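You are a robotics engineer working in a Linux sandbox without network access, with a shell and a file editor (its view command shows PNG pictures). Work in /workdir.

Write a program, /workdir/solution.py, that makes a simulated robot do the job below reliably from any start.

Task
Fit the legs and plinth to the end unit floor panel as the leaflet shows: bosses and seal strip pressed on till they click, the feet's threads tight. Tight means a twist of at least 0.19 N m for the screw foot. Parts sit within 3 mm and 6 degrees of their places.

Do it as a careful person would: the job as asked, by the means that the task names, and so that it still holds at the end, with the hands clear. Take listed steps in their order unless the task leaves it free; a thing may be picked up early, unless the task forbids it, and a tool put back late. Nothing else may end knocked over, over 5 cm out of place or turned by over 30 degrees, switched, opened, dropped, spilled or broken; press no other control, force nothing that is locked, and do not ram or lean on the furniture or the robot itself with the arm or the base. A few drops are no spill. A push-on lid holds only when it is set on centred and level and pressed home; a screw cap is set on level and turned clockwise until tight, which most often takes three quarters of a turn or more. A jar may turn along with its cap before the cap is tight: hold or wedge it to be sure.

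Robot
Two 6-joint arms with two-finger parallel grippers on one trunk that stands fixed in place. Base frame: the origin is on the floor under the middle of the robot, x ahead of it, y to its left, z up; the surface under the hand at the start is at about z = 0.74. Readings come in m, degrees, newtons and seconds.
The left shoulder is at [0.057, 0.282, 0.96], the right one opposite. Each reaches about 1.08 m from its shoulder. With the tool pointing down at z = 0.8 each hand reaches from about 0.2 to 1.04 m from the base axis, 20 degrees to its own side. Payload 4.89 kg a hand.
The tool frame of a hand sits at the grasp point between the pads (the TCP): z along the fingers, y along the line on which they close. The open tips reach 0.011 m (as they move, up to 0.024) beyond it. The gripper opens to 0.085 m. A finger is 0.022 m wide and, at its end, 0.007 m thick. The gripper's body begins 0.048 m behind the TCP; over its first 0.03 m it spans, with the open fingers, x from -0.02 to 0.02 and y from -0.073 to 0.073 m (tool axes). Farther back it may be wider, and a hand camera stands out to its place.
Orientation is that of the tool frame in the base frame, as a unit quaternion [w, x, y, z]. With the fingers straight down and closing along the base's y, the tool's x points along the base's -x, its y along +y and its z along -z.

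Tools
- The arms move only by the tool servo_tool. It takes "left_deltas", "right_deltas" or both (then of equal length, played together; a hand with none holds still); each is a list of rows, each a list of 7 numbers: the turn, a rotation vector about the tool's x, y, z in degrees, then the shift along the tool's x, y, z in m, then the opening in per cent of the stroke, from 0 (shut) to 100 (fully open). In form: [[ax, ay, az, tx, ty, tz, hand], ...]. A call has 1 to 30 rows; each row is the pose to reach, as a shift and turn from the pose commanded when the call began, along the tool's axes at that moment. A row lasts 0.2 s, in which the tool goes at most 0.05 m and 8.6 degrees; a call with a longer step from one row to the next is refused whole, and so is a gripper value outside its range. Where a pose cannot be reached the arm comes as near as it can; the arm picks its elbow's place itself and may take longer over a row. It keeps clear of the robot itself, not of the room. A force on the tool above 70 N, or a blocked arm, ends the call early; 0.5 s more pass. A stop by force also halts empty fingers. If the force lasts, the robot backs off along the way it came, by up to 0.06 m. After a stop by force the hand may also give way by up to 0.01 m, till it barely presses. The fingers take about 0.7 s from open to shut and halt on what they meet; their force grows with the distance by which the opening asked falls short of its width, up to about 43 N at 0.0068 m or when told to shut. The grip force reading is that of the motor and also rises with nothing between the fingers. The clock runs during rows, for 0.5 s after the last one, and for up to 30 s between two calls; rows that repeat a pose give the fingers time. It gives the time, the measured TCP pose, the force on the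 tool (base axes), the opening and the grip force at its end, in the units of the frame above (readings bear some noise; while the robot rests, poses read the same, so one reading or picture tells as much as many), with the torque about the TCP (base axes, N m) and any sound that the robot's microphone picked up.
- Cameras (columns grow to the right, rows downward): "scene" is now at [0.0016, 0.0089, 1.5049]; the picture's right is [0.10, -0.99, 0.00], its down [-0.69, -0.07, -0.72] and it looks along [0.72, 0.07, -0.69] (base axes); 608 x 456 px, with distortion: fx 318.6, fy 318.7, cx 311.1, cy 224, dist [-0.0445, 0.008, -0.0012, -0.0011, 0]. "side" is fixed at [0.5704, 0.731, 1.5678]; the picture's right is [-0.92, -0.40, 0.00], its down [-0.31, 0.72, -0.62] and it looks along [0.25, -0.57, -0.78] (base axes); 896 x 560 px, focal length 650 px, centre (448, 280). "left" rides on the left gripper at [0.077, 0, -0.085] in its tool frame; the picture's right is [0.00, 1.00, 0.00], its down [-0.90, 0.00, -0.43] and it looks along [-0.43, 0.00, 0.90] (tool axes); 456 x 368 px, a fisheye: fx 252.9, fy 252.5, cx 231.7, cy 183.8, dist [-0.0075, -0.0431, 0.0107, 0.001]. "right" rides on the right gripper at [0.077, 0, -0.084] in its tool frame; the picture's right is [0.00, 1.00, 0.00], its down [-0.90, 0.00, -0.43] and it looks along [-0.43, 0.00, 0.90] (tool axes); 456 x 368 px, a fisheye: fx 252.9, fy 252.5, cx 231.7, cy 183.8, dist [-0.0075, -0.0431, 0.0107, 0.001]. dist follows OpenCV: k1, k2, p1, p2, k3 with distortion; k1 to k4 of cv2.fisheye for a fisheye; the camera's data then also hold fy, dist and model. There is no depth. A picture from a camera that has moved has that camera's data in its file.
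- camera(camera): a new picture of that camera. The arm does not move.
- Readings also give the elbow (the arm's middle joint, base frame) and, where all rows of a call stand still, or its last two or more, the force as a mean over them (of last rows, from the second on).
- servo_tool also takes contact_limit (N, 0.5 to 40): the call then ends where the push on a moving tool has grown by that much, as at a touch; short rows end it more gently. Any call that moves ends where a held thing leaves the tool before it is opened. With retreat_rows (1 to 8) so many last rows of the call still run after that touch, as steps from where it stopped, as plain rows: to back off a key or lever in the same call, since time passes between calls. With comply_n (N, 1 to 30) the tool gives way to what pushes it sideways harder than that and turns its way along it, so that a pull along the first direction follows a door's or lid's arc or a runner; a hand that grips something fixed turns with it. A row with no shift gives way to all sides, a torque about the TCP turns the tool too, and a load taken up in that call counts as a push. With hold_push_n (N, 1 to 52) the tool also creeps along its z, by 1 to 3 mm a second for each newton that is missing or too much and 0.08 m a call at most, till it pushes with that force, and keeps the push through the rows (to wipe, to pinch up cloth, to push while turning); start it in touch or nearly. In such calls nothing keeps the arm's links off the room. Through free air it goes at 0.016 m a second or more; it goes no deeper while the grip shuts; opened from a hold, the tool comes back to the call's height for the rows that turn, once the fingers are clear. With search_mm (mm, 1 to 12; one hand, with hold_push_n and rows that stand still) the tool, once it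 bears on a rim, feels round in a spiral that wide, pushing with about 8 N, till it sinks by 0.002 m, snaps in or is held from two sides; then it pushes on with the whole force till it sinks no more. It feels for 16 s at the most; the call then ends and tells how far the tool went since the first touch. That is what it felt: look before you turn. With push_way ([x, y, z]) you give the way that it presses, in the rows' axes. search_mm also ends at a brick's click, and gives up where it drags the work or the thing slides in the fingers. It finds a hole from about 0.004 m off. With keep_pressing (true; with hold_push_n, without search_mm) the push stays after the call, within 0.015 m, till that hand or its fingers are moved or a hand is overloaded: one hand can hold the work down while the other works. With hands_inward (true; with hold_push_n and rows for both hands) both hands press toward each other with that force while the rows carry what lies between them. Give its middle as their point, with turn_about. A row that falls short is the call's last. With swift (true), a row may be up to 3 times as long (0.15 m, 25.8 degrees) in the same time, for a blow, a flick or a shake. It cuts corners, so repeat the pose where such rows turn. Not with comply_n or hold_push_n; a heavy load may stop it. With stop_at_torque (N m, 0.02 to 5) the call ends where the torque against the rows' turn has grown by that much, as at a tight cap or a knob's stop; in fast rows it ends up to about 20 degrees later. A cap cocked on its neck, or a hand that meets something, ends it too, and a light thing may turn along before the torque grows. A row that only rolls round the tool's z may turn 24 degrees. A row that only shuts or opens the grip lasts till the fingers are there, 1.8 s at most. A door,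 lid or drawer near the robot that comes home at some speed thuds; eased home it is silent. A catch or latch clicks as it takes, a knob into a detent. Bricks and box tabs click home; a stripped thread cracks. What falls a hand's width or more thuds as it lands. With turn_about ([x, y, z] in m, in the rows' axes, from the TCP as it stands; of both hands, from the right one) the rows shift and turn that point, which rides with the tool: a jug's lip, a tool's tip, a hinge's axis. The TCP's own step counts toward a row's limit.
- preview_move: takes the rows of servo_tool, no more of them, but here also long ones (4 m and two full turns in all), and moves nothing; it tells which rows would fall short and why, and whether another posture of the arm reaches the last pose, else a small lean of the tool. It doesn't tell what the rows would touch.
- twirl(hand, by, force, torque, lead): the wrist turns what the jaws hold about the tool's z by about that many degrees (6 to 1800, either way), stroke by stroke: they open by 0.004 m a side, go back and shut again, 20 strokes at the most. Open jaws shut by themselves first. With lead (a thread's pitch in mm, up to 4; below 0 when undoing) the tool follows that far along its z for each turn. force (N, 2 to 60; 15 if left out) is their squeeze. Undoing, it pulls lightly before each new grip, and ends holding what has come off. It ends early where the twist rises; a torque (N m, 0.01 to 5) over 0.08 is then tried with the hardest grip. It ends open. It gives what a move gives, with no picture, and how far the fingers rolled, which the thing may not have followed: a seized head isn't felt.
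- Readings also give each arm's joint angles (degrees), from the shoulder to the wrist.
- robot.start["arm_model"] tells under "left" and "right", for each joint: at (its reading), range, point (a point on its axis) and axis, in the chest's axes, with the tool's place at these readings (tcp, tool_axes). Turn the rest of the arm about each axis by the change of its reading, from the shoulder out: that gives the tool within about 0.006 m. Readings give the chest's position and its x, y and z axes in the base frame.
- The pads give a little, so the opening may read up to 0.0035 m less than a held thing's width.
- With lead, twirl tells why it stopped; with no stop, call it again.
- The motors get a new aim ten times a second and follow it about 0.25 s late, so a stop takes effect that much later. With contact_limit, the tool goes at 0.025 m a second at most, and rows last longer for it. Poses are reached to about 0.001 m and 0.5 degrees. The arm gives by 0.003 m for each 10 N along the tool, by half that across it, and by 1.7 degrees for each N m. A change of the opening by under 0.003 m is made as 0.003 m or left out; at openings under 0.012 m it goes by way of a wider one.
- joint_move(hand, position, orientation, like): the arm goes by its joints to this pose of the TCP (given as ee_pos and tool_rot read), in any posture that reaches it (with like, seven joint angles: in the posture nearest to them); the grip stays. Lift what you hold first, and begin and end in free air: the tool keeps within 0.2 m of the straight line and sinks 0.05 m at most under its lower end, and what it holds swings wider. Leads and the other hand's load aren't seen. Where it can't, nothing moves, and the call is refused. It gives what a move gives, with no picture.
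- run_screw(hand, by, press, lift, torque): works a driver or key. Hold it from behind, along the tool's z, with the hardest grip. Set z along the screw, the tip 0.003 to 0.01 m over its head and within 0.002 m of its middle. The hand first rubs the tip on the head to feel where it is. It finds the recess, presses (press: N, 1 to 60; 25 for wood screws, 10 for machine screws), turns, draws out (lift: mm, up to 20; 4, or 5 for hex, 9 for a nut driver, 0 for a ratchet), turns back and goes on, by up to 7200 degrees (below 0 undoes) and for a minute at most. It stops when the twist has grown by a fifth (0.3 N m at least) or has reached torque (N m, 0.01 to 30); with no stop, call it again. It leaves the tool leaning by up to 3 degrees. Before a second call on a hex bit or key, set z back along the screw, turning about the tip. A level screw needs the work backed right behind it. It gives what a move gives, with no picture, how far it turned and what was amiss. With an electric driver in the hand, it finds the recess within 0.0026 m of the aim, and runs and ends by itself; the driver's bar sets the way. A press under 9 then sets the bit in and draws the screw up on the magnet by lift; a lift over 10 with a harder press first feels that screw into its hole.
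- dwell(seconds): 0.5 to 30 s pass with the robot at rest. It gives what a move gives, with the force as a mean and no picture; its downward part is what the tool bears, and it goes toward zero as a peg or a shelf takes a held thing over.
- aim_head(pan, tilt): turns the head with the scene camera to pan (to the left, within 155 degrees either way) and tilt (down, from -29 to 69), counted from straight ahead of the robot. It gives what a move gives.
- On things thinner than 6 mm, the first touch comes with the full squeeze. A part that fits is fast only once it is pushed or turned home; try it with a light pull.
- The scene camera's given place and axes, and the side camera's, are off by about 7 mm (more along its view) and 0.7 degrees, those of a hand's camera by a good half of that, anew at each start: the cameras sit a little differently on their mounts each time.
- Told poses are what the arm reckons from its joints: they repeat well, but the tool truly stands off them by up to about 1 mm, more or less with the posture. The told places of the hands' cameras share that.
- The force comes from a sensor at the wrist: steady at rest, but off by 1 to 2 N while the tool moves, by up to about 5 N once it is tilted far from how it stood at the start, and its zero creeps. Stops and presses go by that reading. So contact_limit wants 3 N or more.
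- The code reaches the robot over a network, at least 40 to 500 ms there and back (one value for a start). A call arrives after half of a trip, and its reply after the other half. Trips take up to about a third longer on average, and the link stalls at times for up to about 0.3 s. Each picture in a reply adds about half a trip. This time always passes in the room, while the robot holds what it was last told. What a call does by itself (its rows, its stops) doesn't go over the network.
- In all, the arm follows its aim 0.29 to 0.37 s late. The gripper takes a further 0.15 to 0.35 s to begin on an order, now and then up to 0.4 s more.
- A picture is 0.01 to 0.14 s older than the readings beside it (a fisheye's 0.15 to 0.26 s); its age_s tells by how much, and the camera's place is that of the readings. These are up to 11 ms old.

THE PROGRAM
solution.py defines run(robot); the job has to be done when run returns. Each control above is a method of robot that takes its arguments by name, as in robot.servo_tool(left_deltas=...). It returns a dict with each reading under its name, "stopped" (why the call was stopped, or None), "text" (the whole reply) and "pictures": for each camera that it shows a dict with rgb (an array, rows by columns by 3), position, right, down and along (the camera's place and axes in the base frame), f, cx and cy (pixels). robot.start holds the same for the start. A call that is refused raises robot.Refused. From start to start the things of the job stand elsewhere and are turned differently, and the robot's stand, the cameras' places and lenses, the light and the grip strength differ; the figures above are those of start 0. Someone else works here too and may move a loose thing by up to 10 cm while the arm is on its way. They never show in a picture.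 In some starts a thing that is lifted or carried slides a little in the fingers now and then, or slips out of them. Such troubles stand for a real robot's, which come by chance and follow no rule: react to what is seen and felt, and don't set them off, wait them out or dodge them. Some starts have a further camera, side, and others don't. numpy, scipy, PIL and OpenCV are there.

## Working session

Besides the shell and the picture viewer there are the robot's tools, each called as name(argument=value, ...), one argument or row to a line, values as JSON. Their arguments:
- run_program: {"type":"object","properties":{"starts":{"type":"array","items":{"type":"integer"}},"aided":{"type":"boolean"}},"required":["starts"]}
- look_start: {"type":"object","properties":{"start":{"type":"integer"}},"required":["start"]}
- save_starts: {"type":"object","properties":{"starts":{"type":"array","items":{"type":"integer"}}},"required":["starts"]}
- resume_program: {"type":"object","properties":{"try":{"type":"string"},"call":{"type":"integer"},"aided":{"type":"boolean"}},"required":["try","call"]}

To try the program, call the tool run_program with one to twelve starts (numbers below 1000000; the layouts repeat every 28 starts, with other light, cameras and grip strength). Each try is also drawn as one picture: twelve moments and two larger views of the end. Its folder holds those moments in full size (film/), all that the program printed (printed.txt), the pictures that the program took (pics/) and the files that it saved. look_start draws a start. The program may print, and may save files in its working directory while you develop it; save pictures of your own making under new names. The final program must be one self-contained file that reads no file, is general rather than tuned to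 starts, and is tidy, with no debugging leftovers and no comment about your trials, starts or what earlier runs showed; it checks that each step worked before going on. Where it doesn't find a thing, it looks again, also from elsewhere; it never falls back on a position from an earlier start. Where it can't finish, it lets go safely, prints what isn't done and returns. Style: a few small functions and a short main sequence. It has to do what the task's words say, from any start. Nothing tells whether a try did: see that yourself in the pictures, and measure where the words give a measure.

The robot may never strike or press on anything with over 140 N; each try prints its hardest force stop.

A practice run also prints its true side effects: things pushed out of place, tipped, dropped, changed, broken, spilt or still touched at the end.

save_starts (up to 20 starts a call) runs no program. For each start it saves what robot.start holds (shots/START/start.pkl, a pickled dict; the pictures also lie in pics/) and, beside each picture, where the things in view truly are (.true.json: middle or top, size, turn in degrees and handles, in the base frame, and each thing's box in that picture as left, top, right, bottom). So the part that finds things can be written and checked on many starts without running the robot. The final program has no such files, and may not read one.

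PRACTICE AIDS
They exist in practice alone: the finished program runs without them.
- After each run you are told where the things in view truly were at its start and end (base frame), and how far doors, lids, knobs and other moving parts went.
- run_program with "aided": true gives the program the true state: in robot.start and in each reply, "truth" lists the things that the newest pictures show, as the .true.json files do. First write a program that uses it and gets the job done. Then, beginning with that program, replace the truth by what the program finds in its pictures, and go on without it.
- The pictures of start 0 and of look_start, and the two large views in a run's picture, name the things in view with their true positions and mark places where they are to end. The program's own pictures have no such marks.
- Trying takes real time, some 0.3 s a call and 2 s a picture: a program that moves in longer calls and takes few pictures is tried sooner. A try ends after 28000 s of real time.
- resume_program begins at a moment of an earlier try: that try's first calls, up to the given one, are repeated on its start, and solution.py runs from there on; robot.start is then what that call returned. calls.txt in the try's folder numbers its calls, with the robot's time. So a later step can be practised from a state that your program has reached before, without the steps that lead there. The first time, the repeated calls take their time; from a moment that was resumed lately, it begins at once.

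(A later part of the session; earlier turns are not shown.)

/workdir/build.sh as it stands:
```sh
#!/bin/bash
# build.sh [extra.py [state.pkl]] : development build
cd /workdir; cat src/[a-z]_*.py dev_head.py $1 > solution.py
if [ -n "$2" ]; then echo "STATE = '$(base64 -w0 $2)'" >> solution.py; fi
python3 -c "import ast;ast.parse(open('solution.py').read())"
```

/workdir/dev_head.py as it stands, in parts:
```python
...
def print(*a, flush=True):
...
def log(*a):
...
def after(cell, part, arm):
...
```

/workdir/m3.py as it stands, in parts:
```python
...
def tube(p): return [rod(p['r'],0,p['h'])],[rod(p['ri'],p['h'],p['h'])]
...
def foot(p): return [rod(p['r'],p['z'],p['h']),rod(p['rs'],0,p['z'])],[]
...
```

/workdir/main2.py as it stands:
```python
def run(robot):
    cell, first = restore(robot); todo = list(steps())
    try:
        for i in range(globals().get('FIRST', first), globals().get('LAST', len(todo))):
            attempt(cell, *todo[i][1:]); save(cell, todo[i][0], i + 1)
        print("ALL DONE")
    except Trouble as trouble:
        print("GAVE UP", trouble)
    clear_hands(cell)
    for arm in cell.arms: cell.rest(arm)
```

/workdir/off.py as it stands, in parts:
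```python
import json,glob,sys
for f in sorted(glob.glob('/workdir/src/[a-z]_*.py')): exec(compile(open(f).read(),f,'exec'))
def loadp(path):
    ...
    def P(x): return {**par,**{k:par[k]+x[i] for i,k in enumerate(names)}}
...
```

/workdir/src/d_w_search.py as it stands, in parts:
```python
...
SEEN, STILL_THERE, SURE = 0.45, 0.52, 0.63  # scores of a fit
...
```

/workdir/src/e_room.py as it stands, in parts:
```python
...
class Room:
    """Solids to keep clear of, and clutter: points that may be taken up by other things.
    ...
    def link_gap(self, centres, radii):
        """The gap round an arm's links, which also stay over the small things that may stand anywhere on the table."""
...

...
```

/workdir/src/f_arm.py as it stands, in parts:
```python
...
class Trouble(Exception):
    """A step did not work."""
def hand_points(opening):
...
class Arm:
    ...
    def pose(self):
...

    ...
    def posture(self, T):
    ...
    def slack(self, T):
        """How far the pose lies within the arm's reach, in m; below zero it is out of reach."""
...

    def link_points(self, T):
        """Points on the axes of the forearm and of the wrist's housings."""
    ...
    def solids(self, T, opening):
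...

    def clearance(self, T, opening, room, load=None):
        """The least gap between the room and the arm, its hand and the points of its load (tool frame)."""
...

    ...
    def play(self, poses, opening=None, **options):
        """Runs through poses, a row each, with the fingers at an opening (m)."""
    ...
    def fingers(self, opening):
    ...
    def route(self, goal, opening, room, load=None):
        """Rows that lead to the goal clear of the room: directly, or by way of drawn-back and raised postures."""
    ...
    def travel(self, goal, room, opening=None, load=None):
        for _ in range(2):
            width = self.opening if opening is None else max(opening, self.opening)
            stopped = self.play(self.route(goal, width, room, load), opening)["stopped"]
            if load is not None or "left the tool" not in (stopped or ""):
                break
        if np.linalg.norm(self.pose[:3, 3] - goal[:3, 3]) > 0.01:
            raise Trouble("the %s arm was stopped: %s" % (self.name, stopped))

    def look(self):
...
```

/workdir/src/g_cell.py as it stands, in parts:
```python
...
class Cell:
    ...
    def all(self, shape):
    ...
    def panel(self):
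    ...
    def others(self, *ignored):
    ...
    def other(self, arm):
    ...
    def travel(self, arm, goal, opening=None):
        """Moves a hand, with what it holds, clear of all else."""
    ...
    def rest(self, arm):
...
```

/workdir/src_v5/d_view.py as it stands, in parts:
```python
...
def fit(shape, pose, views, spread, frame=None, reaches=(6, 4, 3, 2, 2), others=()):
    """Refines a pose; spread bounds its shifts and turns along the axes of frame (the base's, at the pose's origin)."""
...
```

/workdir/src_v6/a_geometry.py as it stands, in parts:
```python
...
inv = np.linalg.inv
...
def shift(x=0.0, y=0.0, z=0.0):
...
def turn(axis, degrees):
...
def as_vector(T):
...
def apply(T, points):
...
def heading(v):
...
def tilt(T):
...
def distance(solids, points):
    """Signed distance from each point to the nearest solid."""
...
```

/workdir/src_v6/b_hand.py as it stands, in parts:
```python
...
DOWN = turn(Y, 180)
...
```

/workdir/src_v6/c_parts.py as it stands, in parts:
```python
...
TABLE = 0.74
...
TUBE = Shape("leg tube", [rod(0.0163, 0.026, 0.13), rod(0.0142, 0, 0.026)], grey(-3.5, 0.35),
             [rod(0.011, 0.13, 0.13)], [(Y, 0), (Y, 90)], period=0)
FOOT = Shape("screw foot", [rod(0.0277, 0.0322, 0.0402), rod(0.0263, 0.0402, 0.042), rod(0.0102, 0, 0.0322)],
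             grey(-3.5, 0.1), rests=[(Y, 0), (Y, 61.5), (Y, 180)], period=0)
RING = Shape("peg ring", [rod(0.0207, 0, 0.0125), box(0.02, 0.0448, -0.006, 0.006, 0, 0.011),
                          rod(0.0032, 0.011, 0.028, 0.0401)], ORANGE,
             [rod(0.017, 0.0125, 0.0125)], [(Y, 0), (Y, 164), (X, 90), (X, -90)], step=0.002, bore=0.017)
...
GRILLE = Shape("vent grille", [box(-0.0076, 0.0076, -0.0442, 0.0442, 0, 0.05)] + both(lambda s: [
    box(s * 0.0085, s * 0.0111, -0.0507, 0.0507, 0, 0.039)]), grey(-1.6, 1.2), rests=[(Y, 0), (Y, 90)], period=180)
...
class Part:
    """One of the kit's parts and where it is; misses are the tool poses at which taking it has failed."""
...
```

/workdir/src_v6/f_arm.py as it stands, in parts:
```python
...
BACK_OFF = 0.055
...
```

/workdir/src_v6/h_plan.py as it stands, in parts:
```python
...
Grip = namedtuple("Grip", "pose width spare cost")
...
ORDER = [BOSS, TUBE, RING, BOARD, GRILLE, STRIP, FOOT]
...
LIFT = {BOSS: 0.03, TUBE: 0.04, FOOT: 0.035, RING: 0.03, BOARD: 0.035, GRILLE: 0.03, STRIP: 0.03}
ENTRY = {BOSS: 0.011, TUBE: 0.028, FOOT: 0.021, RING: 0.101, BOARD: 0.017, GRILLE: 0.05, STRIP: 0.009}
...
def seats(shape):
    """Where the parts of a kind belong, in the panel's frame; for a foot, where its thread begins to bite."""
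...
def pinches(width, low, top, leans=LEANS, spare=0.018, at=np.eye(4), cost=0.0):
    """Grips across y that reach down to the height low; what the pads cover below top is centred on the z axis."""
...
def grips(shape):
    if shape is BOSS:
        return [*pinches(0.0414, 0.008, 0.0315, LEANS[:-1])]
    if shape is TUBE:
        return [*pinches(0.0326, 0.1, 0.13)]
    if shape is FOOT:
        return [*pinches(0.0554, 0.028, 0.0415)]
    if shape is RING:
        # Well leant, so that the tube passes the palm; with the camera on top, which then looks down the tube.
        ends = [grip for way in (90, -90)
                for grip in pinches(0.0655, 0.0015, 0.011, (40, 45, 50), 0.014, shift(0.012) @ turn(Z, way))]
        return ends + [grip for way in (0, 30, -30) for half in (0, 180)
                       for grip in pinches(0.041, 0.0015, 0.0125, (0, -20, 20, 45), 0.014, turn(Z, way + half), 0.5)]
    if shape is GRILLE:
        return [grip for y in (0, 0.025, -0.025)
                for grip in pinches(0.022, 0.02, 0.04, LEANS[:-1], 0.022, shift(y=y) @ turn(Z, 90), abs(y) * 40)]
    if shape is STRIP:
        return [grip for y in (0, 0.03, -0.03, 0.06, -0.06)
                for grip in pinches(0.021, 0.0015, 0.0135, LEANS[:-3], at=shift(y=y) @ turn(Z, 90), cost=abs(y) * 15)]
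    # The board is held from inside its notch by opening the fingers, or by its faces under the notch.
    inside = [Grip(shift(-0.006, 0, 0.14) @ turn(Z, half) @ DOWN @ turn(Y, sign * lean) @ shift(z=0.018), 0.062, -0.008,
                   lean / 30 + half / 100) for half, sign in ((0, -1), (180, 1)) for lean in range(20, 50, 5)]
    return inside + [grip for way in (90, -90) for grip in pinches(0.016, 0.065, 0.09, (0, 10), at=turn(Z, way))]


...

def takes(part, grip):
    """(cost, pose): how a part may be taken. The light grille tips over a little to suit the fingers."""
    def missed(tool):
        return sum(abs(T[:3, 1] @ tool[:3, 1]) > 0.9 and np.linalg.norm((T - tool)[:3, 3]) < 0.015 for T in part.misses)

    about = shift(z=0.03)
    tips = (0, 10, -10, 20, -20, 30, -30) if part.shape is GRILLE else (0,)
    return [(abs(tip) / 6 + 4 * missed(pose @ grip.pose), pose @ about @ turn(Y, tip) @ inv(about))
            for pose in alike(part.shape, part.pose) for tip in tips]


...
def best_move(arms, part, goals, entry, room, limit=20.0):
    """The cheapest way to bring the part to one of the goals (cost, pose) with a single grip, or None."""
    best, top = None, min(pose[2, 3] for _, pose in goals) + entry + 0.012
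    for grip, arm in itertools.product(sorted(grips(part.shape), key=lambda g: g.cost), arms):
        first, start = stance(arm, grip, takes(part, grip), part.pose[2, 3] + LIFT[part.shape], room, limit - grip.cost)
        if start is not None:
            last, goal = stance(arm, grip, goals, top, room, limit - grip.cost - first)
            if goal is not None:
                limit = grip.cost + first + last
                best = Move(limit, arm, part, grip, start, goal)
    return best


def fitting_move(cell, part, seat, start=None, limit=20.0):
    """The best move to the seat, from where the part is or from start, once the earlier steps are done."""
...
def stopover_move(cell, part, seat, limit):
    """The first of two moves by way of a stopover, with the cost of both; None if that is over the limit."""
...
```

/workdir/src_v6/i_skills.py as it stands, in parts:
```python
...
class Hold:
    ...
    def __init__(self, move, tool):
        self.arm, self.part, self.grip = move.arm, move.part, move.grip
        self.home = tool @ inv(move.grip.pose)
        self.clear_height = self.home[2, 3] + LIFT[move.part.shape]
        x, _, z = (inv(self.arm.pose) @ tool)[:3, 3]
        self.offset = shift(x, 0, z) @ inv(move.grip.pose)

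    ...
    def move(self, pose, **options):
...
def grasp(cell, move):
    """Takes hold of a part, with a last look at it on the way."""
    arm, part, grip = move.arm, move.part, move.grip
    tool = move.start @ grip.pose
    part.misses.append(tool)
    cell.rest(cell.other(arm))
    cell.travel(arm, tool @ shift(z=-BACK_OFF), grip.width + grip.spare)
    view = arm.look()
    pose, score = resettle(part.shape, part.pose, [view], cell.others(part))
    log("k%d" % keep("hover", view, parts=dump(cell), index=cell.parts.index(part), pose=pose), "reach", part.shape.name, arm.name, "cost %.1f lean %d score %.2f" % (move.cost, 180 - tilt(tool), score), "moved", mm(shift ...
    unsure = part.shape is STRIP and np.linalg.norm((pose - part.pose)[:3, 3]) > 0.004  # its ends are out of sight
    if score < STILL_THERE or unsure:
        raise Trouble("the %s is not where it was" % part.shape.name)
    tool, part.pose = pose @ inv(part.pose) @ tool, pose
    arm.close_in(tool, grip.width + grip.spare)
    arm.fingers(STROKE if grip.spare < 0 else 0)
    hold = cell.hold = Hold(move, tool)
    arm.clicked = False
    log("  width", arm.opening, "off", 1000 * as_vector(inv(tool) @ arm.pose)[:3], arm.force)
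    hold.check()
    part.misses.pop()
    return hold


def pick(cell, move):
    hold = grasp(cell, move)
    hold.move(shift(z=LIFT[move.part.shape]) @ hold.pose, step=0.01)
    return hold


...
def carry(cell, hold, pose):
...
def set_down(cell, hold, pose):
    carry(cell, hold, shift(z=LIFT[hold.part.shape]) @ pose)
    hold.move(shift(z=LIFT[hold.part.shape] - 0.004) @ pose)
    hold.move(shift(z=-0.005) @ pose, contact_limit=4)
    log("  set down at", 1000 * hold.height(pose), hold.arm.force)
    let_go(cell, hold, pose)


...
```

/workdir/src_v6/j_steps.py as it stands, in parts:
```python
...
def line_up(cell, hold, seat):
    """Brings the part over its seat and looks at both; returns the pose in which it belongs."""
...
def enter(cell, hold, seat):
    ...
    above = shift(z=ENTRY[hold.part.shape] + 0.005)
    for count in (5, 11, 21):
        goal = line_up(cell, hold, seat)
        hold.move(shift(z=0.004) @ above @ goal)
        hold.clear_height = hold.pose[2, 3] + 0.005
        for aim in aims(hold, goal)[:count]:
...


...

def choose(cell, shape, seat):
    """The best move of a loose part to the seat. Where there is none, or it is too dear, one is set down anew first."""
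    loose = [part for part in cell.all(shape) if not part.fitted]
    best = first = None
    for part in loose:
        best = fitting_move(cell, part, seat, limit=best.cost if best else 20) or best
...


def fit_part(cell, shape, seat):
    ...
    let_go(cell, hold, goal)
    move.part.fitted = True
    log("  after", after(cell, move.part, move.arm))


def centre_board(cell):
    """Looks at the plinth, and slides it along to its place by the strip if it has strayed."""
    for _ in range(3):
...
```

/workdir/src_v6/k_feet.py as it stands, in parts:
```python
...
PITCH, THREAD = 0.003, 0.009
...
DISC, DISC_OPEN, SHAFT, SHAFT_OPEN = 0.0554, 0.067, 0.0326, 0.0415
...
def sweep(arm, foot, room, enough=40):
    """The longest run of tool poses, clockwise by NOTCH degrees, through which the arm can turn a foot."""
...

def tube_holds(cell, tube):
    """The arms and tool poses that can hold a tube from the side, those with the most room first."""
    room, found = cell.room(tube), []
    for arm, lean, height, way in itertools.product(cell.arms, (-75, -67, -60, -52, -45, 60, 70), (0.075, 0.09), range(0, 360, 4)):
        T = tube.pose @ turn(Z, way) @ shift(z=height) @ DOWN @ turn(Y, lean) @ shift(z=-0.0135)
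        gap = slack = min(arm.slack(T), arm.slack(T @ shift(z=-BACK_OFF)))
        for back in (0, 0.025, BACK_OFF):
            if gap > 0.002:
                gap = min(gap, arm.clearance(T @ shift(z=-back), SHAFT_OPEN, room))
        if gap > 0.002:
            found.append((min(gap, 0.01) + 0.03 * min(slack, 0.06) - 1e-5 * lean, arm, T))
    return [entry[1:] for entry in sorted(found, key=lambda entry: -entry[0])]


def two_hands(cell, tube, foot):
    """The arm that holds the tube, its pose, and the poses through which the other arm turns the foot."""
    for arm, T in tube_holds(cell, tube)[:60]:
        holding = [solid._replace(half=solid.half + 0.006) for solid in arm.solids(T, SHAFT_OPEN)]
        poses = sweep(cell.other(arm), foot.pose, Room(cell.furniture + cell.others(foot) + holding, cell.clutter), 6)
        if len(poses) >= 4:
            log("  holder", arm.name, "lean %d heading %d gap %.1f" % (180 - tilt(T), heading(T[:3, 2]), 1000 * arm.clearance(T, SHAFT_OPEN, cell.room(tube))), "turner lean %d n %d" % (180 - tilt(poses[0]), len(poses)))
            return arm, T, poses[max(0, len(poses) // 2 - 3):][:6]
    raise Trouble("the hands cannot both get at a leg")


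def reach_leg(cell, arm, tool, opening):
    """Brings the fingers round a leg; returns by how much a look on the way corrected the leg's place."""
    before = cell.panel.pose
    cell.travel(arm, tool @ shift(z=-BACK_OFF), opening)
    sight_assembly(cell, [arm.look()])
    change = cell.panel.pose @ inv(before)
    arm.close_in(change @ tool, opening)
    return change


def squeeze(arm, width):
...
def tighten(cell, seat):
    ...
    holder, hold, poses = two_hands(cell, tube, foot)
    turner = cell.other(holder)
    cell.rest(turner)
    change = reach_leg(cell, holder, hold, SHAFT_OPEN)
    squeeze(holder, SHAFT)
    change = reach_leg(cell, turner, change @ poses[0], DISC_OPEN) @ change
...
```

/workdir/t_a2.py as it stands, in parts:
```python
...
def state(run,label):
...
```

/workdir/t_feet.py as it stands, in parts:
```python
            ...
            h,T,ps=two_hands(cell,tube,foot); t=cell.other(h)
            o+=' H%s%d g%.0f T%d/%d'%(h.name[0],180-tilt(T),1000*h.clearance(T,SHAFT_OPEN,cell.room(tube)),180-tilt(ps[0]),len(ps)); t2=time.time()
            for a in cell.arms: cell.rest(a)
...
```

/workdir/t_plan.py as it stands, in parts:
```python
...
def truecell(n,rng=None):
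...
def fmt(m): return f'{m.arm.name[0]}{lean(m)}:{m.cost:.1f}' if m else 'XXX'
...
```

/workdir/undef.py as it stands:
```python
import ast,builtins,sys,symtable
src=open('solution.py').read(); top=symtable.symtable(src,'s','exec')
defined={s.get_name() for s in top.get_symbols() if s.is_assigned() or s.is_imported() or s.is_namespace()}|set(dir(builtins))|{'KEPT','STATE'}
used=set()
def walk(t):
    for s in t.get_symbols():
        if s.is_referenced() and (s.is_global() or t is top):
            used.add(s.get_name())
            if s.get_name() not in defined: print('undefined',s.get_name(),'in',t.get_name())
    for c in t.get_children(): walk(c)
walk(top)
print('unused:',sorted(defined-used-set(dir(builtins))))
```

```bash
cd /workdir && python3 - <<'E'
s=open('src/k_feet.py').read()
a=s.index("def tube_holds"); b=s.index("def reach_leg")
s=s[:a]+'''def tube_holds(cell, tube):
    """The arms and tool poses that can hold a tube from the side, all unlike, those with the most room first."""
    room, found, seen = cell.room(tube), [], list(tube.misses)
    leans = -75, -67, -60, -52, -45, 45, 52, 60, 70
    for arm, lean, height, way in itertools.product(cell.arms, leans, (0.06, 0.075, 0.09), range(0, 360, 4)):
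        T = tube.pose @ turn(Z, way) @ shift(z=height) @ DOWN @ turn(Y, lean) @ shift(z=-0.0135)
        gap = slack = min(arm.slack(T), arm.slack(T @ shift(z=-BACK_OFF)))
        for back in (0, 0.025, BACK_OFF):
            if gap > 0.002:
                gap = min(gap, arm.clearance(T @ shift(z=-back), SHAFT_OPEN, room))
        if gap > 0.002:
            found.append((min(gap, 0.01) + 0.03 * min(slack, 0.06) - 1e-5 * lean + 0.01 * height, arm, T))
    for _, arm, T in sorted(found, key=lambda entry: -entry[0]):
        if all(np.abs(as_vector(inv(S) @ T) / ([0.01] * 3 + [6] * 3)).max() > 1 for S in seen):
            seen.append(T)
            yield arm, T


def two_hands(cell, tube, foot):
    """The arm that holds the tube, its pose, and the poses through which the other arm turns the foot."""
    best = None, None, []
    for arm, T in itertools.islice(tube_holds(cell, tube), 80):
        holding = [solid._replace(half=solid.half + 0.006) for solid in arm.solids(T, SHAFT_OPEN)]
        poses = sweep(cell.other(arm), foot.pose, Room(cell.furniture + cell.others(foot) + holding, cell.clutter), 6)
        if len(poses) > len(best[2]):
            best = arm, T, poses[max(0, len(poses) // 2 - 3):][:6]
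        if len(poses) >= 4:
            break
    if len(best[2]) < 2:
        raise Trouble("the hands cannot both get at a leg")
    log("  holder", best[0].name, "lean %d heading %d gap %.1f" % (180 - tilt(best[1]), heading(best[1][:3, 2]), 1000 * best[0].clearance(best[1], SHAFT_OPEN, cell.room(tube))), "turner lean %d n %d" % (180 - tilt(best[2][0]), len(best[2])))
    return best


'''+s[b:]
s=s.replace("""    turner = cell.other(holder)
    cell.rest(turner)
""","""    turner = cell.other(holder)
    tube.misses.append(hold)
    cell.rest(turner)
""")
open('src/k_feet.py','w').write(s)
s=open('t_feet.py').read()
s=s.replace("o+=' H%s%d g%.0f T%d/%d'%(h.name[0],180-tilt(T),","o+=' H%s%d%s h%.0f g%.0f T%d/%d'%(h.name[0],180-tilt(T),'^' if T[2,0]>0 else 'v',1000*((T@shift(z=0.0135))[2,3]-tube.pose[2,3]),")
open('t_feet.py','w').write(s)
E
export OMP_NUM_THREADS=1; time python3 t_feet.py 7 14 9 4 5
```

```text
7 (0.81 0.17 178) l0/43 Hl60v h90 g7 T15/6 0+11s | l0/43 Hl67v h90 g8 T30/6 0+17s | l30/22 Hr52v h60 g10 T30/6 0+13s | l0/43 Hl60v h75 g15 T45/3 0+21s
14 (0.80 -0.05 0) l0/43 Hr52v h75 g2 T15/5 0+19s | r0/43 Hr60v h75 g5 T45/6 0+12s | l0/43 Hl75v h90 g11 T0/6 0+13s | r0/43 Hr75v h90 g11 T15/6 0+15s
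9 (0.81 0.07 -6) l0/43 Hl52v h60 g4 T45/4 0+13s | r0/43 Hr60v h90 g7 T30/4 0+11s | l0/43 Hl75v h90 g11 T15/6 0+14s | l0/43 Hr75v h90 g10 T0/6 0+14s
4 (0.80 0.15 0) l0/43 Hr52v h90 g4 T30/4 0+11s | l0/43 Hr60v h90 g7 T0/5 0+12s | l0/43 Hl75v h90 g11 T15/4 0+14s | l0/43 Hl67v h90 g11 T0/6 0+14s
5 (0.79 0.01 -1) l0/43 Hl52v h75 g4 T30/4 0+13s | r0/43 Hr67v h90 g7 T30/6 0+11s | l0/43 Hl75v h90 g11 T0/6 0+14s | l0/43 Hr75v h90 g11 T0/6 0+15s
real	4m41.797s
user	4m41.631s
sys	0m0.088s
```

```bash
cd /workdir && sed -i 's/found.append((min(gap, 0.01) + 0.03/found.append((min(gap, 0.015) + 0.03/' src/k_feet.py && cat > t_l.py <<'E'
from t_plan import *
for n in map(int,sys.argv[1:]):
    cell=truecell(n); P=cell.panel.pose; out=[]
    cell.parts=[cell.panel]+[Part(sh,P@s) for sh in ORDER[:-1] for s in seats(sh)]
    tube=cell.all(TUBE)[0]; foot=Part(FOOT,P@shift(z=-THREAD)@seats(FOOT)[0]); cell.parts.append(foot)
    for arm,T in itertools.islice(tube_holds(cell,tube),10):
        H=np.vstack([apply(T@shift(z=-b),hand_points(SHAFT_OPEN)) for b in (0,.025,BACK_OFF)]); L=arm.link_points(T)
        d=sorted([(round(1000*distance(p.solids,H).min(),1),p.shape.name[-5:],(1000*hand_points(SHAFT_OPEN)[distance(p.solids,H).argmin()%len(hand_points(SHAFT_OPEN))]).round().tolist()) for p in cell.parts if p is not tube])[:2]
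        holding = [solid._replace(half=solid.half + 0.006) for solid in arm.solids(T, SHAFT_OPEN)]
        poses = sweep(cell.other(arm), foot.pose, Room(cell.furniture + cell.others(foot) + holding, cell.clutter), 6)
        print(n,arm.name,'lean %d%s h%.0f way %d'%(180-tilt(T),'^' if T[2,0]>0 else 'v',1000*((T@shift(z=0.0135))[2,3]-tube.pose[2,3]),heading(T[:3,2])),d,'link %.0f'%(1000*cell.room(tube).link_gap(L,LINK_RADII)),'slack %.0f'%(1000*arm.slack(T)),'T',len(poses))
E
export OMP_NUM_THREADS=1; python3 t_l.py 14 4 9
```

```text
14 left lean 60v h90 way 63 [(np.float64(6.6), ' tube', [-9.0, 67.0, -55.0]), (np.float64(7.9), 'board', [-18.0, -53.0, -15.0])] link 21 slack 11 T 0
14 left lean 59^ h90 way 63 [(np.float64(6.6), ' tube', [9.0, -67.0, -55.0]), (np.float64(7.9), 'board', [18.0, 53.0, -15.0])] link 21 slack 11 T 0
14 right lean 52v h90 way 63 [(np.float64(3.8), ' foot', [-20.0, -21.0, -32.0]), (np.float64(6.0), 'board', [-18.0, -53.0, -15.0])] link 21 slack 54 T 2
14 left lean 52v h90 way -64 [(np.float64(3.8), ' foot', [-20.0, -21.0, -32.0]), (np.float64(6.0), 'board', [-18.0, 53.0, -15.0])] link 6 slack 44 T 1
14 left lean 60v h75 way 63 [(np.float64(4.1), ' tube', [-18.0, 67.0, -55.0]), (np.float64(7.6), 'rille', [-18.0, -67.0, -55.0])] link 8 slack 11 T 0
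14 right lean 51^ h90 way 63 [(np.float64(3.8), ' foot', [20.0, -21.0, -32.0]), (np.float64(6.0), 'board', [18.0, 53.0, -15.0])] link 21 slack 54 T 2
14 left lean 51^ h90 way -64 [(np.float64(3.8), ' foot', [20.0, 21.0, -32.0]), (np.float64(6.0), 'board', [18.0, -53.0, -15.0])] link 6 slack 44 T 1
14 right lean 52v h75 way 63 [(np.float64(2.4), ' tube', [-18.0, 67.0, -55.0]), (np.float64(4.8), 'strip', [-18.0, -67.0, -55.0])] link 11 slack 54 T 5
14 left lean 45v h75 way -68 [(np.float64(2.4), 'board', [-18.0, 53.0, -15.0]), (np.float64(5.6), ' foot', [-20.0, -18.0, -42.0])] link 27 slack 52 T 2
14 left lean 45v h60 way -68 [(np.float64(2.4), 'board', [-18.0, 53.0, -15.0]), (np.float64(4.8), ' tube', [-18.0, -67.0, -55.0])] link 12 slack 52 T 3
4 left lean 60v h90 way 63 [(np.float64(6.6), ' tube', [-9.0, 67.0, -55.0]), (np.float64(7.9), 'board', [-18.0, -53.0, -15.0])] link 12 slack 12 T 0
4 left lean 59^ h90 way 63 [(np.float64(6.6), ' tube', [9.0, -67.0, -55.0]), (np.float64(7.9), 'board', [18.0, 53.0, -15.0])] link 12 slack 12 T 0
4 left lean 60v h90 way -68 [(np.float64(5.4), 'board', [-18.0, 53.0, -15.0]), (np.float64(6.6), 'strip', [-18.0, 53.0, -24.0])] link 9 slack 12 T 1
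4 right lean 52v h90 way 63 [(np.float64(3.8), ' foot', [-20.0, -21.0, -32.0]), (np.float64(6.0), 'board', [-18.0, -53.0, -15.0])] link 6 slack 47 T 4
4 left lean 52v h90 way -64 [(np.float64(3.8), ' foot', [-20.0, 21.0, -32.0]), (np.float64(6.0), 'board', [-18.0, 53.0, -15.0])] link 35 slack 30 T 0
4 left lean 59^ h90 way -68 [(np.float64(5.4), 'board', [18.0, -53.0, -15.0]), (np.float64(6.6), 'strip', [18.0, -53.0, -24.0])] link 9 slack 12 T 1
4 left lean 52v h75 way -68 [(np.float64(3.8), 'board', [-18.0, 53.0, -15.0]), (np.float64(6.2), ' tube', [-18.0, -67.0, -55.0])] link 27 slack 28 T 2
4 left lean 52v h60 way -68 [(np.float64(3.8), 'board', [-18.0, 53.0, -15.0]), (np.float64(6.1), ' tube', [-18.0, -67.0, -55.0])] link 13 slack 28 T 3
4 right lean 51^ h90 way 63 [(np.float64(3.8), ' foot', [20.0, -21.0, -32.0]), (np.float64(6.0), 'board', [18.0, 53.0, -15.0])] link 6 slack 36 T 4
4 left lean 51^ h90 way -64 [(np.float64(3.8), ' foot', [20.0, 21.0, -32.0]), (np.float64(6.0), 'board', [18.0, -53.0, -15.0])] link 35 slack 30 T 0
9 left lean 60v h90 way 56 [(np.float64(6.6), ' tube', [-9.0, 67.0, -55.0]), (np.float64(7.9), 'board', [-18.0, -53.0, -15.0])] link 11 slack 13 T 0
9 left lean 59^ h90 way 56 [(np.float64(6.6), ' tube', [9.0, -67.0, -55.0]), (np.float64(7.9), 'board', [18.0, 53.0, -15.0])] link 11 slack 13 T 0
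9 left lean 60v h90 way -75 [(np.float64(5.4), 'board', [-18.0, 53.0, -15.0]), (np.float64(6.6), 'strip', [-18.0, 53.0, -24.0])] link 8 slack 12 T 3
9 right lean 52v h90 way 56 [(np.float64(3.8), ' foot', [-20.0, -21.0, -32.0]), (np.float64(6.0), 'board', [-18.0, -53.0, -15.0])] link 4 slack 76 T 2
9 left lean 52v h90 way -71 [(np.float64(3.8), ' foot', [-20.0, -21.0, -32.0]), (np.float64(6.0), 'board', [-18.0, 53.0, -15.0])] link 32 slack 30 T 0
9 left lean 59^ h90 way -75 [(np.float64(5.4), 'board', [18.0, -53.0, -15.0]), (np.float64(6.6), 'strip', [18.0, -53.0, -24.0])] link 8 slack 12 T 3
9 left lean 52v h75 way -75 [(np.float64(3.8), 'board', [-18.0, 53.0, -15.0]), (np.float64(6.2), ' tube', [-18.0, -67.0, -55.0])] link 25 slack 28 T 3
9 left lean 52v h60 way -75 [(np.float64(3.8), 'board', [-18.0, 53.0, -15.0]), (np.float64(6.1), ' tube', [-18.0, -67.0, -55.0])] link 10 slack 28 T 4
9 right lean 51^ h90 way 56 [(np.float64(3.8), ' foot', [20.0, -21.0, -32.0]), (np.float64(6.0), 'board', [18.0, 53.0, -15.0])] link 4 slack 33 T 2
9 left lean 51^ h90 way -71 [(np.float64(3.8), ' foot', [20.0, 21.0, -32.0]), (np.float64(6.0), 'board', [18.0, -53.0, -15.0])] link 32 slack 30 T 0
```

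```bash
cd /workdir && sed -i 's/        if len(poses) >= 4:\n            break//' src/k_feet.py && python3 - <<'E'
s=open('src/k_feet.py').read()
s=s.replace("""        if len(poses) >= 4:
            break
    if len(best[2]) < 2""","""        if len(poses) >= 3:
            break
    if len(best[2]) < 2""")
open('src/k_feet.py','w').write(s)
E
cat > t_l.py <<'E'
from t_a2 import *
from t_plan import fmt
cell=state('029_start62','fit plinth board'); g=cell.all(GRILLE)[0]
m=fitting_move(cell,g,seats(GRILLE)[0]); print(fmt(m),g.pose[:3,3],heading(g.pose[:3,0])); arm=m.arm; tool=m.start@m.grip.pose
for a in cell.arms: print(a.name,a.pose[:3,3],a.posture(a.pose).round(2))
cell.rest(cell.other(arm)); print('rested')
goal=tool@shift(z=-BACK_OFF); print(goal[:3,3],arm.posture(goal).round(2),arm.slack(goal),arm.opening)
room=cell.room()
print([arm.clearance(T,w,room) for T in (arm.pose,goal) for w in (arm.opening,m.grip.width+m.grip.spare)])
cell.travel(arm,goal,m.grip.width+m.grip.spare)
E
export OMP_NUM_THREADS=1; python3 t_l.py; sed -n 124,145p runs/029_start62/log.txt | cut -c1-200
```

```text
l-10:2.6 [0.968  0.1748 0.7403] 23.780547027201326
left [0.4486 0.4183 1.0491] [20.05  0.26  0.33 -0.08 -0.22 19.94]
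right [0.8529 0.0601 0.9262] [ 26.1    0.73   0.13  26.77 -12.36  23.27]
rested
[0.9633 0.1856 0.8403] [-3.98  0.8   0.11  4.7  -8.84 61.87] 0.005326179308501322 0.0795
[0.04, 0.04, np.float64(-0.0006020136342102436), np.float64(0.004500700659421318)]
panel still there? 0.71 [0.5 0.7 -0.1 -0.0 -0.0 -0.3]
  still there? screw foot 0.78
  still there? screw foot 0.80
  still there? screw foot 0.72
  still there? screw foot 0.79
  still there? seal strip 0.77
  still there? vent grille 0.69
  found True []
  found True []
  found True []
  found False []
  found False []
  found False []
k47 reach vent grille left cost 3.3 lean 20 score 0.77 moved [0.5 -0.4 -0.1 -0.0 -0.0 0.0] at [968.0 175.0 740.1] | true [ 1.   0.  -0.1] yaw 0 tilt 0/0
  width 0.0220 off [-0.1 -0.0 -0.3] [1.0 -1.8 0.9]
  k48 held 0.73 [-0.3 0.0 0.0 0.2 -0.3 -0.0] | true [ 0.6  0.6 -0.3] yaw 0 tilt 0/0
  k49 held 0.73 [0.2 -0.2 0.0 -0.2 0.3 0.0] | true [ 0.7  0.9 -0.3] yaw 0 tilt 1/0
  k50 assembly 0.78 [-1.0 0.1 0.5 0.0 0.0 -0.3] | true [ 0.9  0.7 -0.5] yaw -0 tilt 0/0
  k[51, 52] board 0.76 [90.0 0.7 -0.2 -0.0 0.0 0.4] | true [ 0.9  0.2 -0.4] yaw 0 tilt 0/0
   aim [0.0 0.0]
    touch [0.4 -0.0 0.0] [0.4 -1.6 0.8]
   home 0 False [0.1 -0.0 -0.3] [0.0 -1.5 6.1]Traceback (most recent call last):
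  File "/workdir/t_l.py", line 10, in <module>
    cell.travel(arm,goal,m.grip.width+m.grip.spare)
    ~~~~~~~~~~~^^^^^^^^^^^^^^^^^^^^^^^^^^^^^^^^^^^^
  File "/workdir/src/g_cell.py", line 52, in travel
    arm.travel(goal, Room(solids, self.clutter), opening, hold and apply(hold.offset, hold.part.shape.points))
    ~~~~~~~~~~^^^^^^^^^^^^^^^^^^^^^^^^^^^^^^^^^^^^^^^^^^^^^^^^^^^^^^^^^^^^^^^^^^^^^^^^^^^^^^^^^^^^^^^^^^^^^^^^
  File "/workdir/src/f_arm.py", line 197, in travel
    stopped = self.play(self.route(goal, width, room, load), opening)["stopped"]
                        ~~~~~~~~~~^^^^^^^^^^^^^^^^^^^^^^^^^
  File "/workdir/src/f_arm.py", line 192, in route
    raise Trouble("no clear way for the %s arm" % self.name)
off.Trouble: no clear way for the left arm
```

```bash
cd /workdir && python3 - <<'E'
s=open('src/f_arm.py').read()
s=s.replace("""        for _ in range(2):
            width = self.opening if opening is None else max(opening, self.opening)
            stopped = self.play(self.route(goal, width, room, load), opening)["stopped"]
""","""        if opening is not None and opening < self.opening - 0.005:
            self.fingers(opening)
        for _ in range(2):
            stopped = self.play(self.route(goal, opening or self.opening, room, load), opening)["stopped"]
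""")
open('src/f_arm.py','w').write(s)
E
export OMP_NUM_THREADS=1; python3 t_l.py; (time python3 t_plan.py 17 18 19 20 21 23 24 25 26 27 0 7) 2>&1
```

```text
l-10:2.6 [0.968  0.1748 0.7403] 23.780547027201326
left [0.4486 0.4183 1.0491] [20.05  0.26  0.33 -0.08 -0.22 19.94]
right [0.8529 0.0601 0.9262] [ 26.1    0.73   0.13  26.77 -12.36  23.27]
rested
[0.9633 0.1856 0.8403] [-3.98  0.8   0.11  4.7  -8.84 61.87] 0.005326179308501322 0.0795
[0.04, 0.04, np.float64(-0.0006020136342102436), np.float64(0.004500700659421318)]
17 boss l0:0.1 l-10:0.2 l0:0.1 l-10:0.2 | strip l-20:1.3 | grille l-30:2.7 | tube l0:0.0 l-10:0.4 l0:0.1 l0:0.1 | ring l45:3.9 XXX | board r-25:0.9 | board r-25:0.9 | grille l-30:2.7 | strip l-20:1.3 | foot r-20:0.4 r0:0.0 r-10:0.1 r0:0.0 11
18 boss l0:0.1 l-10:0.2 l-50:3.3 l-40:3.4 | strip l-20:1.2 | grille l-30:2.9 | tube l0:0.0 l-10:0.1 l0:0.0 l0:0.1 | ring r40:3.7 l40:4.0 | board r-30:1.2 | board r-30:1.2 | grille l-30:2.9 | strip l-20:1.2 | foot l-10:0.1 r0:0.0 r-10:0.1 r0:0.0 12
19 boss l0:0.1 l0:0.1 l0:0.1 l0:0.1 | strip l-10:0.6 | grille l-20:2.2 | tube l0:0.0 l0:0.0 l-10:0.2 l0:0.0 | ring l45:3.9 r45:3.7 | board l-30:1.1 | board l-30:1.1 | grille l-20:2.2 | strip l-10:0.6 | foot l-10:0.1 r-10:0.1 r-20:0.6 r-10:0.1 10
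20 boss l0:0.1 l-10:0.2 l0:0.1 l-10:0.2 | strip l-20:1.4 | grille l-30:5.7 park XXX | tube l0:0.0 r-10:0.1 l0:0.1 l0:0.1 | ring r40:4.5 XXX | board r-25:0.9 | board r-25:0.9 | grille l-30:5.7 | strip l-20:1.4 | foot r-20:0.4 r0:0.0 r-10:0.1 r0:0.0 31
21 boss l0:0.1 l0:0.1 l-40:2.7 l-50:3.4 | strip l-20:1.0 | grille XXX park l-10:1.4 tip0 x-65 then l-20:0.7 | tube l0:0.0 l-10:0.1 l0:0.0 l0:0.0 | ring l45:3.9 r45:3.9 | board r40:4.1 | board r40:4.1 | grille l-20:0.7 | strip l-20:1.0 | foot l-20:0.4 r-10:0.1 r-20:0.4 r0:0.0 23
23 boss l0:0.1 l-10:0.2 l0:0.1 l0:0.1 | strip l-20:1.0 | grille r-30:2.5 | tube l0:0.0 l-10:0.1 l0:0.0 l0:0.1 | ring XXX XXX | board r-30:1.2 | board r-30:1.2 | grille r-30:2.5 | strip l-20:1.0 | foot l-10:0.1 r0:0.0 r-10:0.1 r0:0.0 11
24 boss l0:0.1 l-10:0.2 l0:0.1 l-30:1.3 | strip l-30:2.0 | grille XXX park l-10:6.9 tip10 x-65 then l-30:4.6 | tube l0:0.0 r0:0.0 l0:0.1 l0:0.1 | ring r40:3.6 r40:4.1 | board r-25:0.9 | board r-25:0.9 | grille l-30:4.6 | strip l-30:2.0 | foot r-20:0.6 r0:0.0 r-10:0.1 r0:0.0 43
25 boss l0:0.1 l-10:0.3 l0:0.1 l-40:2.1 | strip l-20:1.0 | grille l-30:5.6 park l-20:1.3 tip0 x-65 then l-20:0.6 | tube l0:0.0 l-10:0.1 l0:0.0 l0:0.1 | ring r45:4.1 r45:3.9 | board r-30:2.4 | board r-30:2.4 | grille l-20:0.6 | strip l-20:1.0 | foot l-10:0.1 r-10:0.1 r-10:0.1 r0:0.0 21
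26 boss l0:0.1 l-10:0.2 l0:0.1 l-20:0.7 | strip l-20:1.1 | grille l-30:1.8 | tube l0:0.0 l-10:0.1 l0:0.0 l0:0.1 | ring l40:4.0 XXX | board r-30:1.2 | board r-30:1.2 | grille l-30:1.8 | strip l-20:1.1 | foot r-20:0.6 r0:0.0 r-10:0.1 r0:0.0 11
27 boss l0:0.1 l0:0.2 l0:0.1 l0:0.1 | strip l-20:1.0 | grille XXX park l-10:1.0 tip0 x-65 then l-20:0.7 | tube l0:0.0 l-10:0.1 l0:0.0 l0:0.1 | ring r40:3.9 XXX | board r-30:1.2 | board r-30:1.2 | grille l-20:0.7 | strip l-20:1.0 | foot l-20:0.8 r0:0.1 r-10:0.1 r0:0.0 21
0 boss l0:0.1 l0:0.1 l0:0.1 l0:0.4 | strip XXX park l0:4.2 tip0 x-14 then l0:2.2 | grille l-10:0.9 | tube l0:0.0 l0:0.0 l-10:0.2 l0:0.1 | ring r45:3.5 r45:4.5 | board l35:3.9 | board l35:3.9 | grille l-10:0.9 | strip l0:2.2 | foot l0:0.0 l-10:0.1 r-10:0.1 l-20:1.0 13
7 boss l0:0.1 l0:0.1 l0:0.1 l0:0.1 | strip XXX park l0:4.7 tip0 x-14 then l0:2.2 | grille l-20:1.0 | tube l0:0.0 l0:0.0 l-10:0.2 l0:0.1 | ring r40:4.0 XXX | board l30:3.4 | board l30:3.4 | grille l-20:1.0 | strip l0:2.2 | foot l0:0.0 l-10:0.1 l-10:0.1 r-50:3.6 12

real	3m40.713s
user	3m40.609s
sys	0m0.064s
```

```bash
cd /workdir && cat > t_l.py <<'E'
from t_plan import *
for n in map(int,sys.argv[1:]):
    cell=truecell(n); P=cell.panel.pose; out=[]; t0=time.time()
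    for sh in ORDER[:2]:
        for p,s in zip(cell.all(sh),seats(sh)): p.pose=P@s; p.fitted=True
    for seat in seats(RING):
        loose=[p for p in cell.all(RING) if not p.fitted]; best=first=None
        for part in loose: best=fitting_move(cell,part,seat,limit=best.cost if best else 20) or best
        o=fmt(best)
        if not best or best.cost>6:
            for part in loose: first=stopover_move(cell,part,seat,first.cost if first else best.cost-1 if best else 20) or first
            if first: first.part.pose=first.goal; best=fitting_move(cell,first.part,seat); o+=' park %s z%.3f then %s'%(fmt(first),first.goal[2,3],fmt(best))
        out.append(o)
        if best: best.part.pose=P@seat; best.part.fitted=True
    print(n,' | '.join(out),round(time.time()-t0),flush=True)
E
export OMP_NUM_THREADS=1; python3 t_l.py 17 20 23 26 27 7 1 3 4 5 6 9 10 11 12 13 14 15 16 22
```

```text
17 l45:3.9 | XXX park r0:4.1 z0.740 then r40:3.6 15
20 r40:4.5 | XXX park r0:5.0 z0.740 then r45:4.3 14
23 XXX park r0:4.4 z0.740 then l45:3.9 | XXX park r0:5.0 z0.740 then r45:3.8 37
26 l40:4.0 | XXX park l0:4.6 z0.740 then r45:3.8 17
27 r40:3.9 | XXX park r0:4.1 z0.740 then r40:3.6 15
7 r40:4.0 | XXX park r40:11.1 z0.758 then l45:5.3 12
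1 r40:4.6 | XXX park r0:4.3 z0.740 then r40:3.6 16
3 l40:3.9 | l40:4.3 1
4 l40:3.7 | l45:3.9 1
5 r40:4.0 | l40:4.2 1
6 l40:4.0 | r40:4.1 1
9 r40:3.9 | r45:4.4 1
10 l45:6.1 park l0:4.3 z0.740 then l40:3.7 | r40:5.6 22
11 r40:4.2 | r45:4.0 1
12 XXX park r0:4.8 z0.740 then l45:4.1 | XXX park r0:5.0 z0.740 then r40:4.4 39
13 l40:3.9 | r45:4.0 1
14 r40:3.6 | r45:3.8 1
15 r40:4.0 | XXX park r0:4.8 z0.740 then r45:3.9 14
16 r40:4.2 | r45:3.8 1
22 r45:3.8 | r45:3.8 1
```

```bash
cd /workdir && python3 - <<'E'
import re,glob,collections,numpy as np
D=collections.defaultdict(list);H=collections.defaultdict(list);A=[];B=[]
for f in glob.glob('runs/029*/log.txt'):
    L=open(f).read().split('\n'); name=None
    for l in L:
        m=re.match(r'k\d+ reach (\w+ \w+) .* score ([\d.]+)',l)
        if m: name=m[1]; H[name].append(float(m[2]))
        m=re.match(r'  after k\d+ ([\d.]+) \[(.*?)\]',l)
        if m: D[name].append([float(m[1])]+[abs(float(x)) for x in m[2].split()])
        m=re.match(r'  k\d+ assembly ([\d.]+)',l)
        if m: A.append(float(m[1]))
        m=re.match(r'  k\[.*?\] board ([\d.]+)',l)
        if m: B.append(float(m[1]))
for k,v in D.items(): v=np.array(v); print(k,len(v),'min',np.sort(v[:,0])[:4],'max dev',v[:,1:].max(0),'hover',np.sort(H[k])[:4])
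print(np.sort(A)[:8],np.sort(B)[:5])
E
```

```text
leg boss 48 min [0.59 0.59 0.62 0.67] max dev [1.6 0.5 1.4 0.4 1.4 0. ] hover [0.57 0.58 0.66 0.66]
leg tube 47 min [0.75 0.76 0.76 0.77] max dev [1.5 1.  0.9 0.2 0.4 0. ] hover [0.68 0.69 0.69 0.7 ]
peg ring 22 min [0.62 0.64 0.65 0.65] max dev [1.3 1.6 1.6 1.1 0.5 4.6] hover [0.   0.68 0.7  0.72]
plinth board 11 min [0.68 0.71 0.71 0.72] max dev [2.3 0.7 1.3 0.2 0.7 0.5] hover [0.7  0.71 0.72 0.72]
vent grille 10 min [0.59 0.63 0.7  0.72] max dev [0.5 1.4 3.6 0.4 0.6 0.3] hover [0.71 0.75 0.77 0.78]
seal strip 10 min [0.9  0.9  0.9  0.92] max dev [1.  2.3 1.4 0.4 0.1 0.6] hover [0.31 0.91 0.91 0.93]
screw foot 24 min [0.48 0.56 0.64 0.65] max dev [1.1 1.3 3.1 0.2 0.8 0. ] hover [0.67 0.67 0.67 0.7 ]
[0.57 0.61 0.63 0.64 0.64 0.65 0.65 0.65] [0.63 0.63 0.63 0.64 0.67]
```

```bash
cd /workdir && python3 - <<'E'
s=open('src/h_plan.py').read()
s=s.replace("""        return [*pinches(0.0326, 0.1, 0.13)]
""","""        lying = [Grip(shift(z=0.105) @ DOWN @ turn(Y, lean) @ shift(z=-0.0135), 0.0326, 0.018, 3) for lean in (-45, -55, 45, 55)]
        return [*pinches(0.0326, 0.1, 0.13), *lying]
""")
s=s.replace("""def takes(part, grip):""","""def lift(part):
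    \"\"\"How far a part is raised to be clear of what it rests on or in.\"\"\"
    seated = part.pose[2, 3] > TABLE + 0.04
    return max(LIFT[part.shape], seated * (ENTRY[part.shape] + 0.014))


def takes(part, grip):""")
s=s.replace("takes(part, grip), part.pose[2, 3] + LIFT[part.shape], room","takes(part, grip), part.pose[2, 3] + lift(part), room")
s=s.replace("self.clear_height = self.home[2, 3] + LIFT[move.part.shape]","self.clear_height = self.home[2, 3] + lift(move.part)")
s=s.replace("    hold.move(shift(z=LIFT[move.part.shape]) @ hold.pose, step=0.01)","    hold.move(shift(z=lift(move.part)) @ hold.pose, step=0.01)")
s=s.replace("""    carry(cell, hold, shift(z=LIFT[hold.part.shape]) @ pose)
    hold.move(shift(z=LIFT[hold.part.shape] - 0.004) @ pose)
""","""    above = shift(z=lift(Part(hold.part.shape, pose))) @ pose
    carry(cell, hold, above)
    hold.move(shift(z=-0.004) @ above)
""")
s=s.replace("""    if score < STILL_THERE or unsure:
""","""    if not part.fitted and (score < STILL_THERE or unsure):
""")
open('src/h_plan.py','w').write(s)
s=open('src/j_steps.py').read()
s=s.replace("""        goal = line_up(cell, hold, seat)
""","""        goal = hold.part.pose = line_up(cell, hold, seat)
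""")
s=s.replace("""    best = first = None
""","""    loose = [part for part in loose if np.linalg.norm((part.pose - cell.panel.pose @ seat)[:3, 3]) < 0.02] or loose
    best = first = None
""")
s=s.replace("""def choose(cell""","""def confirm(cell, arm, part):
    \"\"\"Looks whether a part has stayed in its seat after the hand has let go.\"\"\"
    pose, score = fit(part.shape, part.pose, [arm.look()], [0.002, 0.002, 0.002, 1, 1, 4], others=cell.others(part))
    off = as_vector(inv(part.pose) @ pose)
    if score < 0.35 or np.linalg.norm(off[:3]) > 0.007 or np.linalg.norm(off[3:]) > 8:
        raise Trouble("the %s is not seen in its seat" % part.shape.name)


def choose(cell""")
s=s.replace("""    move.part.fitted = True
    log("  after", after(cell, move.part, move.arm))
""","""    log("  after", after(cell, move.part, move.arm))
    if not move.arm.clicked:
        confirm(cell, move.arm, move.part)
    move.part.fitted = True
""")
open('src/j_steps.py','w').write(s)
E
grep -n "unsure" -B6 -A8 src/h_plan.py | cut -c1-200; python3 undef.py
```

```text
unused: ['os', 'run', 'time', 'truth', 'wrap']
```

```bash
cd /workdir && cat > ed.py <<'E'
import glob
def R(a,b=''):
    hits=[f for f in glob.glob('/workdir/src/[a-z]_*.py') for _ in range(open(f).read().count(a))]
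    assert len(hits)==1,(hits,a)
    s=open(hits[0]).read(); open(hits[0],'w').write(s.replace(a,b))
def B(start,end,new):
    """replace from start marker up to (not including) end marker; end None = end of file"""
    hits=[f for f in glob.glob('/workdir/src/[a-z]_*.py') for _ in range(open(f).read().count(start))]
    assert len(hits)==1,(hits,start)
    s=open(hits[0]).read(); i=s.index(start); j=len(s) if end is None else s.index(end,i+1)
    open(hits[0],'w').write(s[:i]+new+s[j:])
E
python3 - <<'E'
from ed import *
R("self.clear_height = self.home[2, 3] + LIFT[move.part.shape]","self.clear_height = self.home[2, 3] + lift(move.part)")
R("    hold.move(shift(z=LIFT[move.part.shape]) @ hold.pose, step=0.01)","    hold.move(shift(z=lift(move.part)) @ hold.pose, step=0.01)")
R("""    carry(cell, hold, shift(z=LIFT[hold.part.shape]) @ pose)
    hold.move(shift(z=LIFT[hold.part.shape] - 0.004) @ pose)
""","""    above = shift(z=lift(Part(hold.part.shape, pose))) @ pose
    carry(cell, hold, above)
    hold.move(shift(z=-0.004) @ above)
""")
R("""    if score < STILL_THERE or unsure:
""","""    if not part.fitted and (score < STILL_THERE or unsure):
""")
E
grep -n "lift(\|confirm(\|part.pose = line_up\|< 0.02\] or loose" src/*.py | cut -c1-150; sed -n '/^def grasp/,/^def pick/p' src/i_skills.py | cut -c1-160
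```

```text
src/h_plan.py:64:def lift(part):
src/h_plan.py:108:        first, start = stance(arm, grip, takes(part, grip), part.pose[2, 3] + lift(part), room, limit - grip.cost)
src/i_skills.py:11:        self.clear_height = self.home[2, 3] + lift(move.part)
src/i_skills.py:65:    hold.move(shift(z=lift(move.part)) @ hold.pose, step=0.01)
src/i_skills.py:100:    above = shift(z=lift(Part(hold.part.shape, pose))) @ pose
src/j_steps.py:88:        goal = hold.part.pose = line_up(cell, hold, seat)
src/j_steps.py:117:def confirm(cell, arm, part):
src/j_steps.py:128:    loose = [part for part in loose if np.linalg.norm((part.pose - cell.panel.pose @ seat)[:3, 3]) < 0.02] or loose
src/j_steps.py:152:        confirm(cell, move.arm, move.part)
def grasp(cell, move):
    """Takes hold of a part, with a last look at it on the way."""
    arm, part, grip = move.arm, move.part, move.grip
    tool = move.start @ grip.pose
    part.misses.append(tool)
    cell.rest(cell.other(arm))
    cell.travel(arm, tool @ shift(z=-BACK_OFF), grip.width + grip.spare)
    view = arm.look()
    pose, score = resettle(part.shape, part.pose, [view], cell.others(part))
    log("k%d" % keep("hover", view, parts=dump(cell), index=cell.parts.index(part), pose=pose), "reach", part.shape.name, arm.name, "cost %.1f lean %d score %.2
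    unsure = part.shape is STRIP and np.linalg.norm((pose - part.pose)[:3, 3]) > 0.004  # its ends are out of sight
    if not part.fitted and (score < STILL_THERE or unsure):
        raise Trouble("the %s is not where it was" % part.shape.name)
    tool, part.pose = pose @ inv(part.pose) @ tool, pose
    arm.close_in(tool, grip.width + grip.spare)
    arm.fingers(STROKE if grip.spare < 0 else 0)
    hold = cell.hold = Hold(move, tool)
    arm.clicked = False
    log("  width", arm.opening, "off", 1000 * as_vector(inv(tool) @ arm.pose)[:3], arm.force)
    hold.check()
    part.misses.pop()
    return hold


def pick(cell, move):
```

```bash
cd /workdir && python3 - <<'E'
from ed import *
R("    if score < 0.25:\n","    if score < SEEN:\n")
R("    if score < 0.3:\n        raise Trouble(\"the plinth board is not","    if score < SEEN:\n        raise Trouble(\"the plinth board is not")
E
export OMP_NUM_THREADS=1; python3 t_feet.py 14 7 && ./build.sh main2.py && python3 undef.py && cp -r src src_v7
```

```text
14 (0.80 -0.05 0) l0/43 Hr52v h75 g2 T15/5 0+26s | r0/43 Hr60v h75 g5 T45/6 0+13s | l0/43 Hl67v h75 g16 T0/6 0+27s | r0/43 Hr75v h75 g17 T15/6 0+28s
7 (0.81 0.17 178) l0/43 Hl60v h90 g7 T15/6 0+20s | l0/43 Hl67v h90 g8 T30/6 0+33s | l30/22 Hr52v h60 g15 T30/6 1+31s | l0/43 Hl60v h60 g20 T45/3 0+29s
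unused: ['os', 'run', 'time', 'truth', 'wrap']
```

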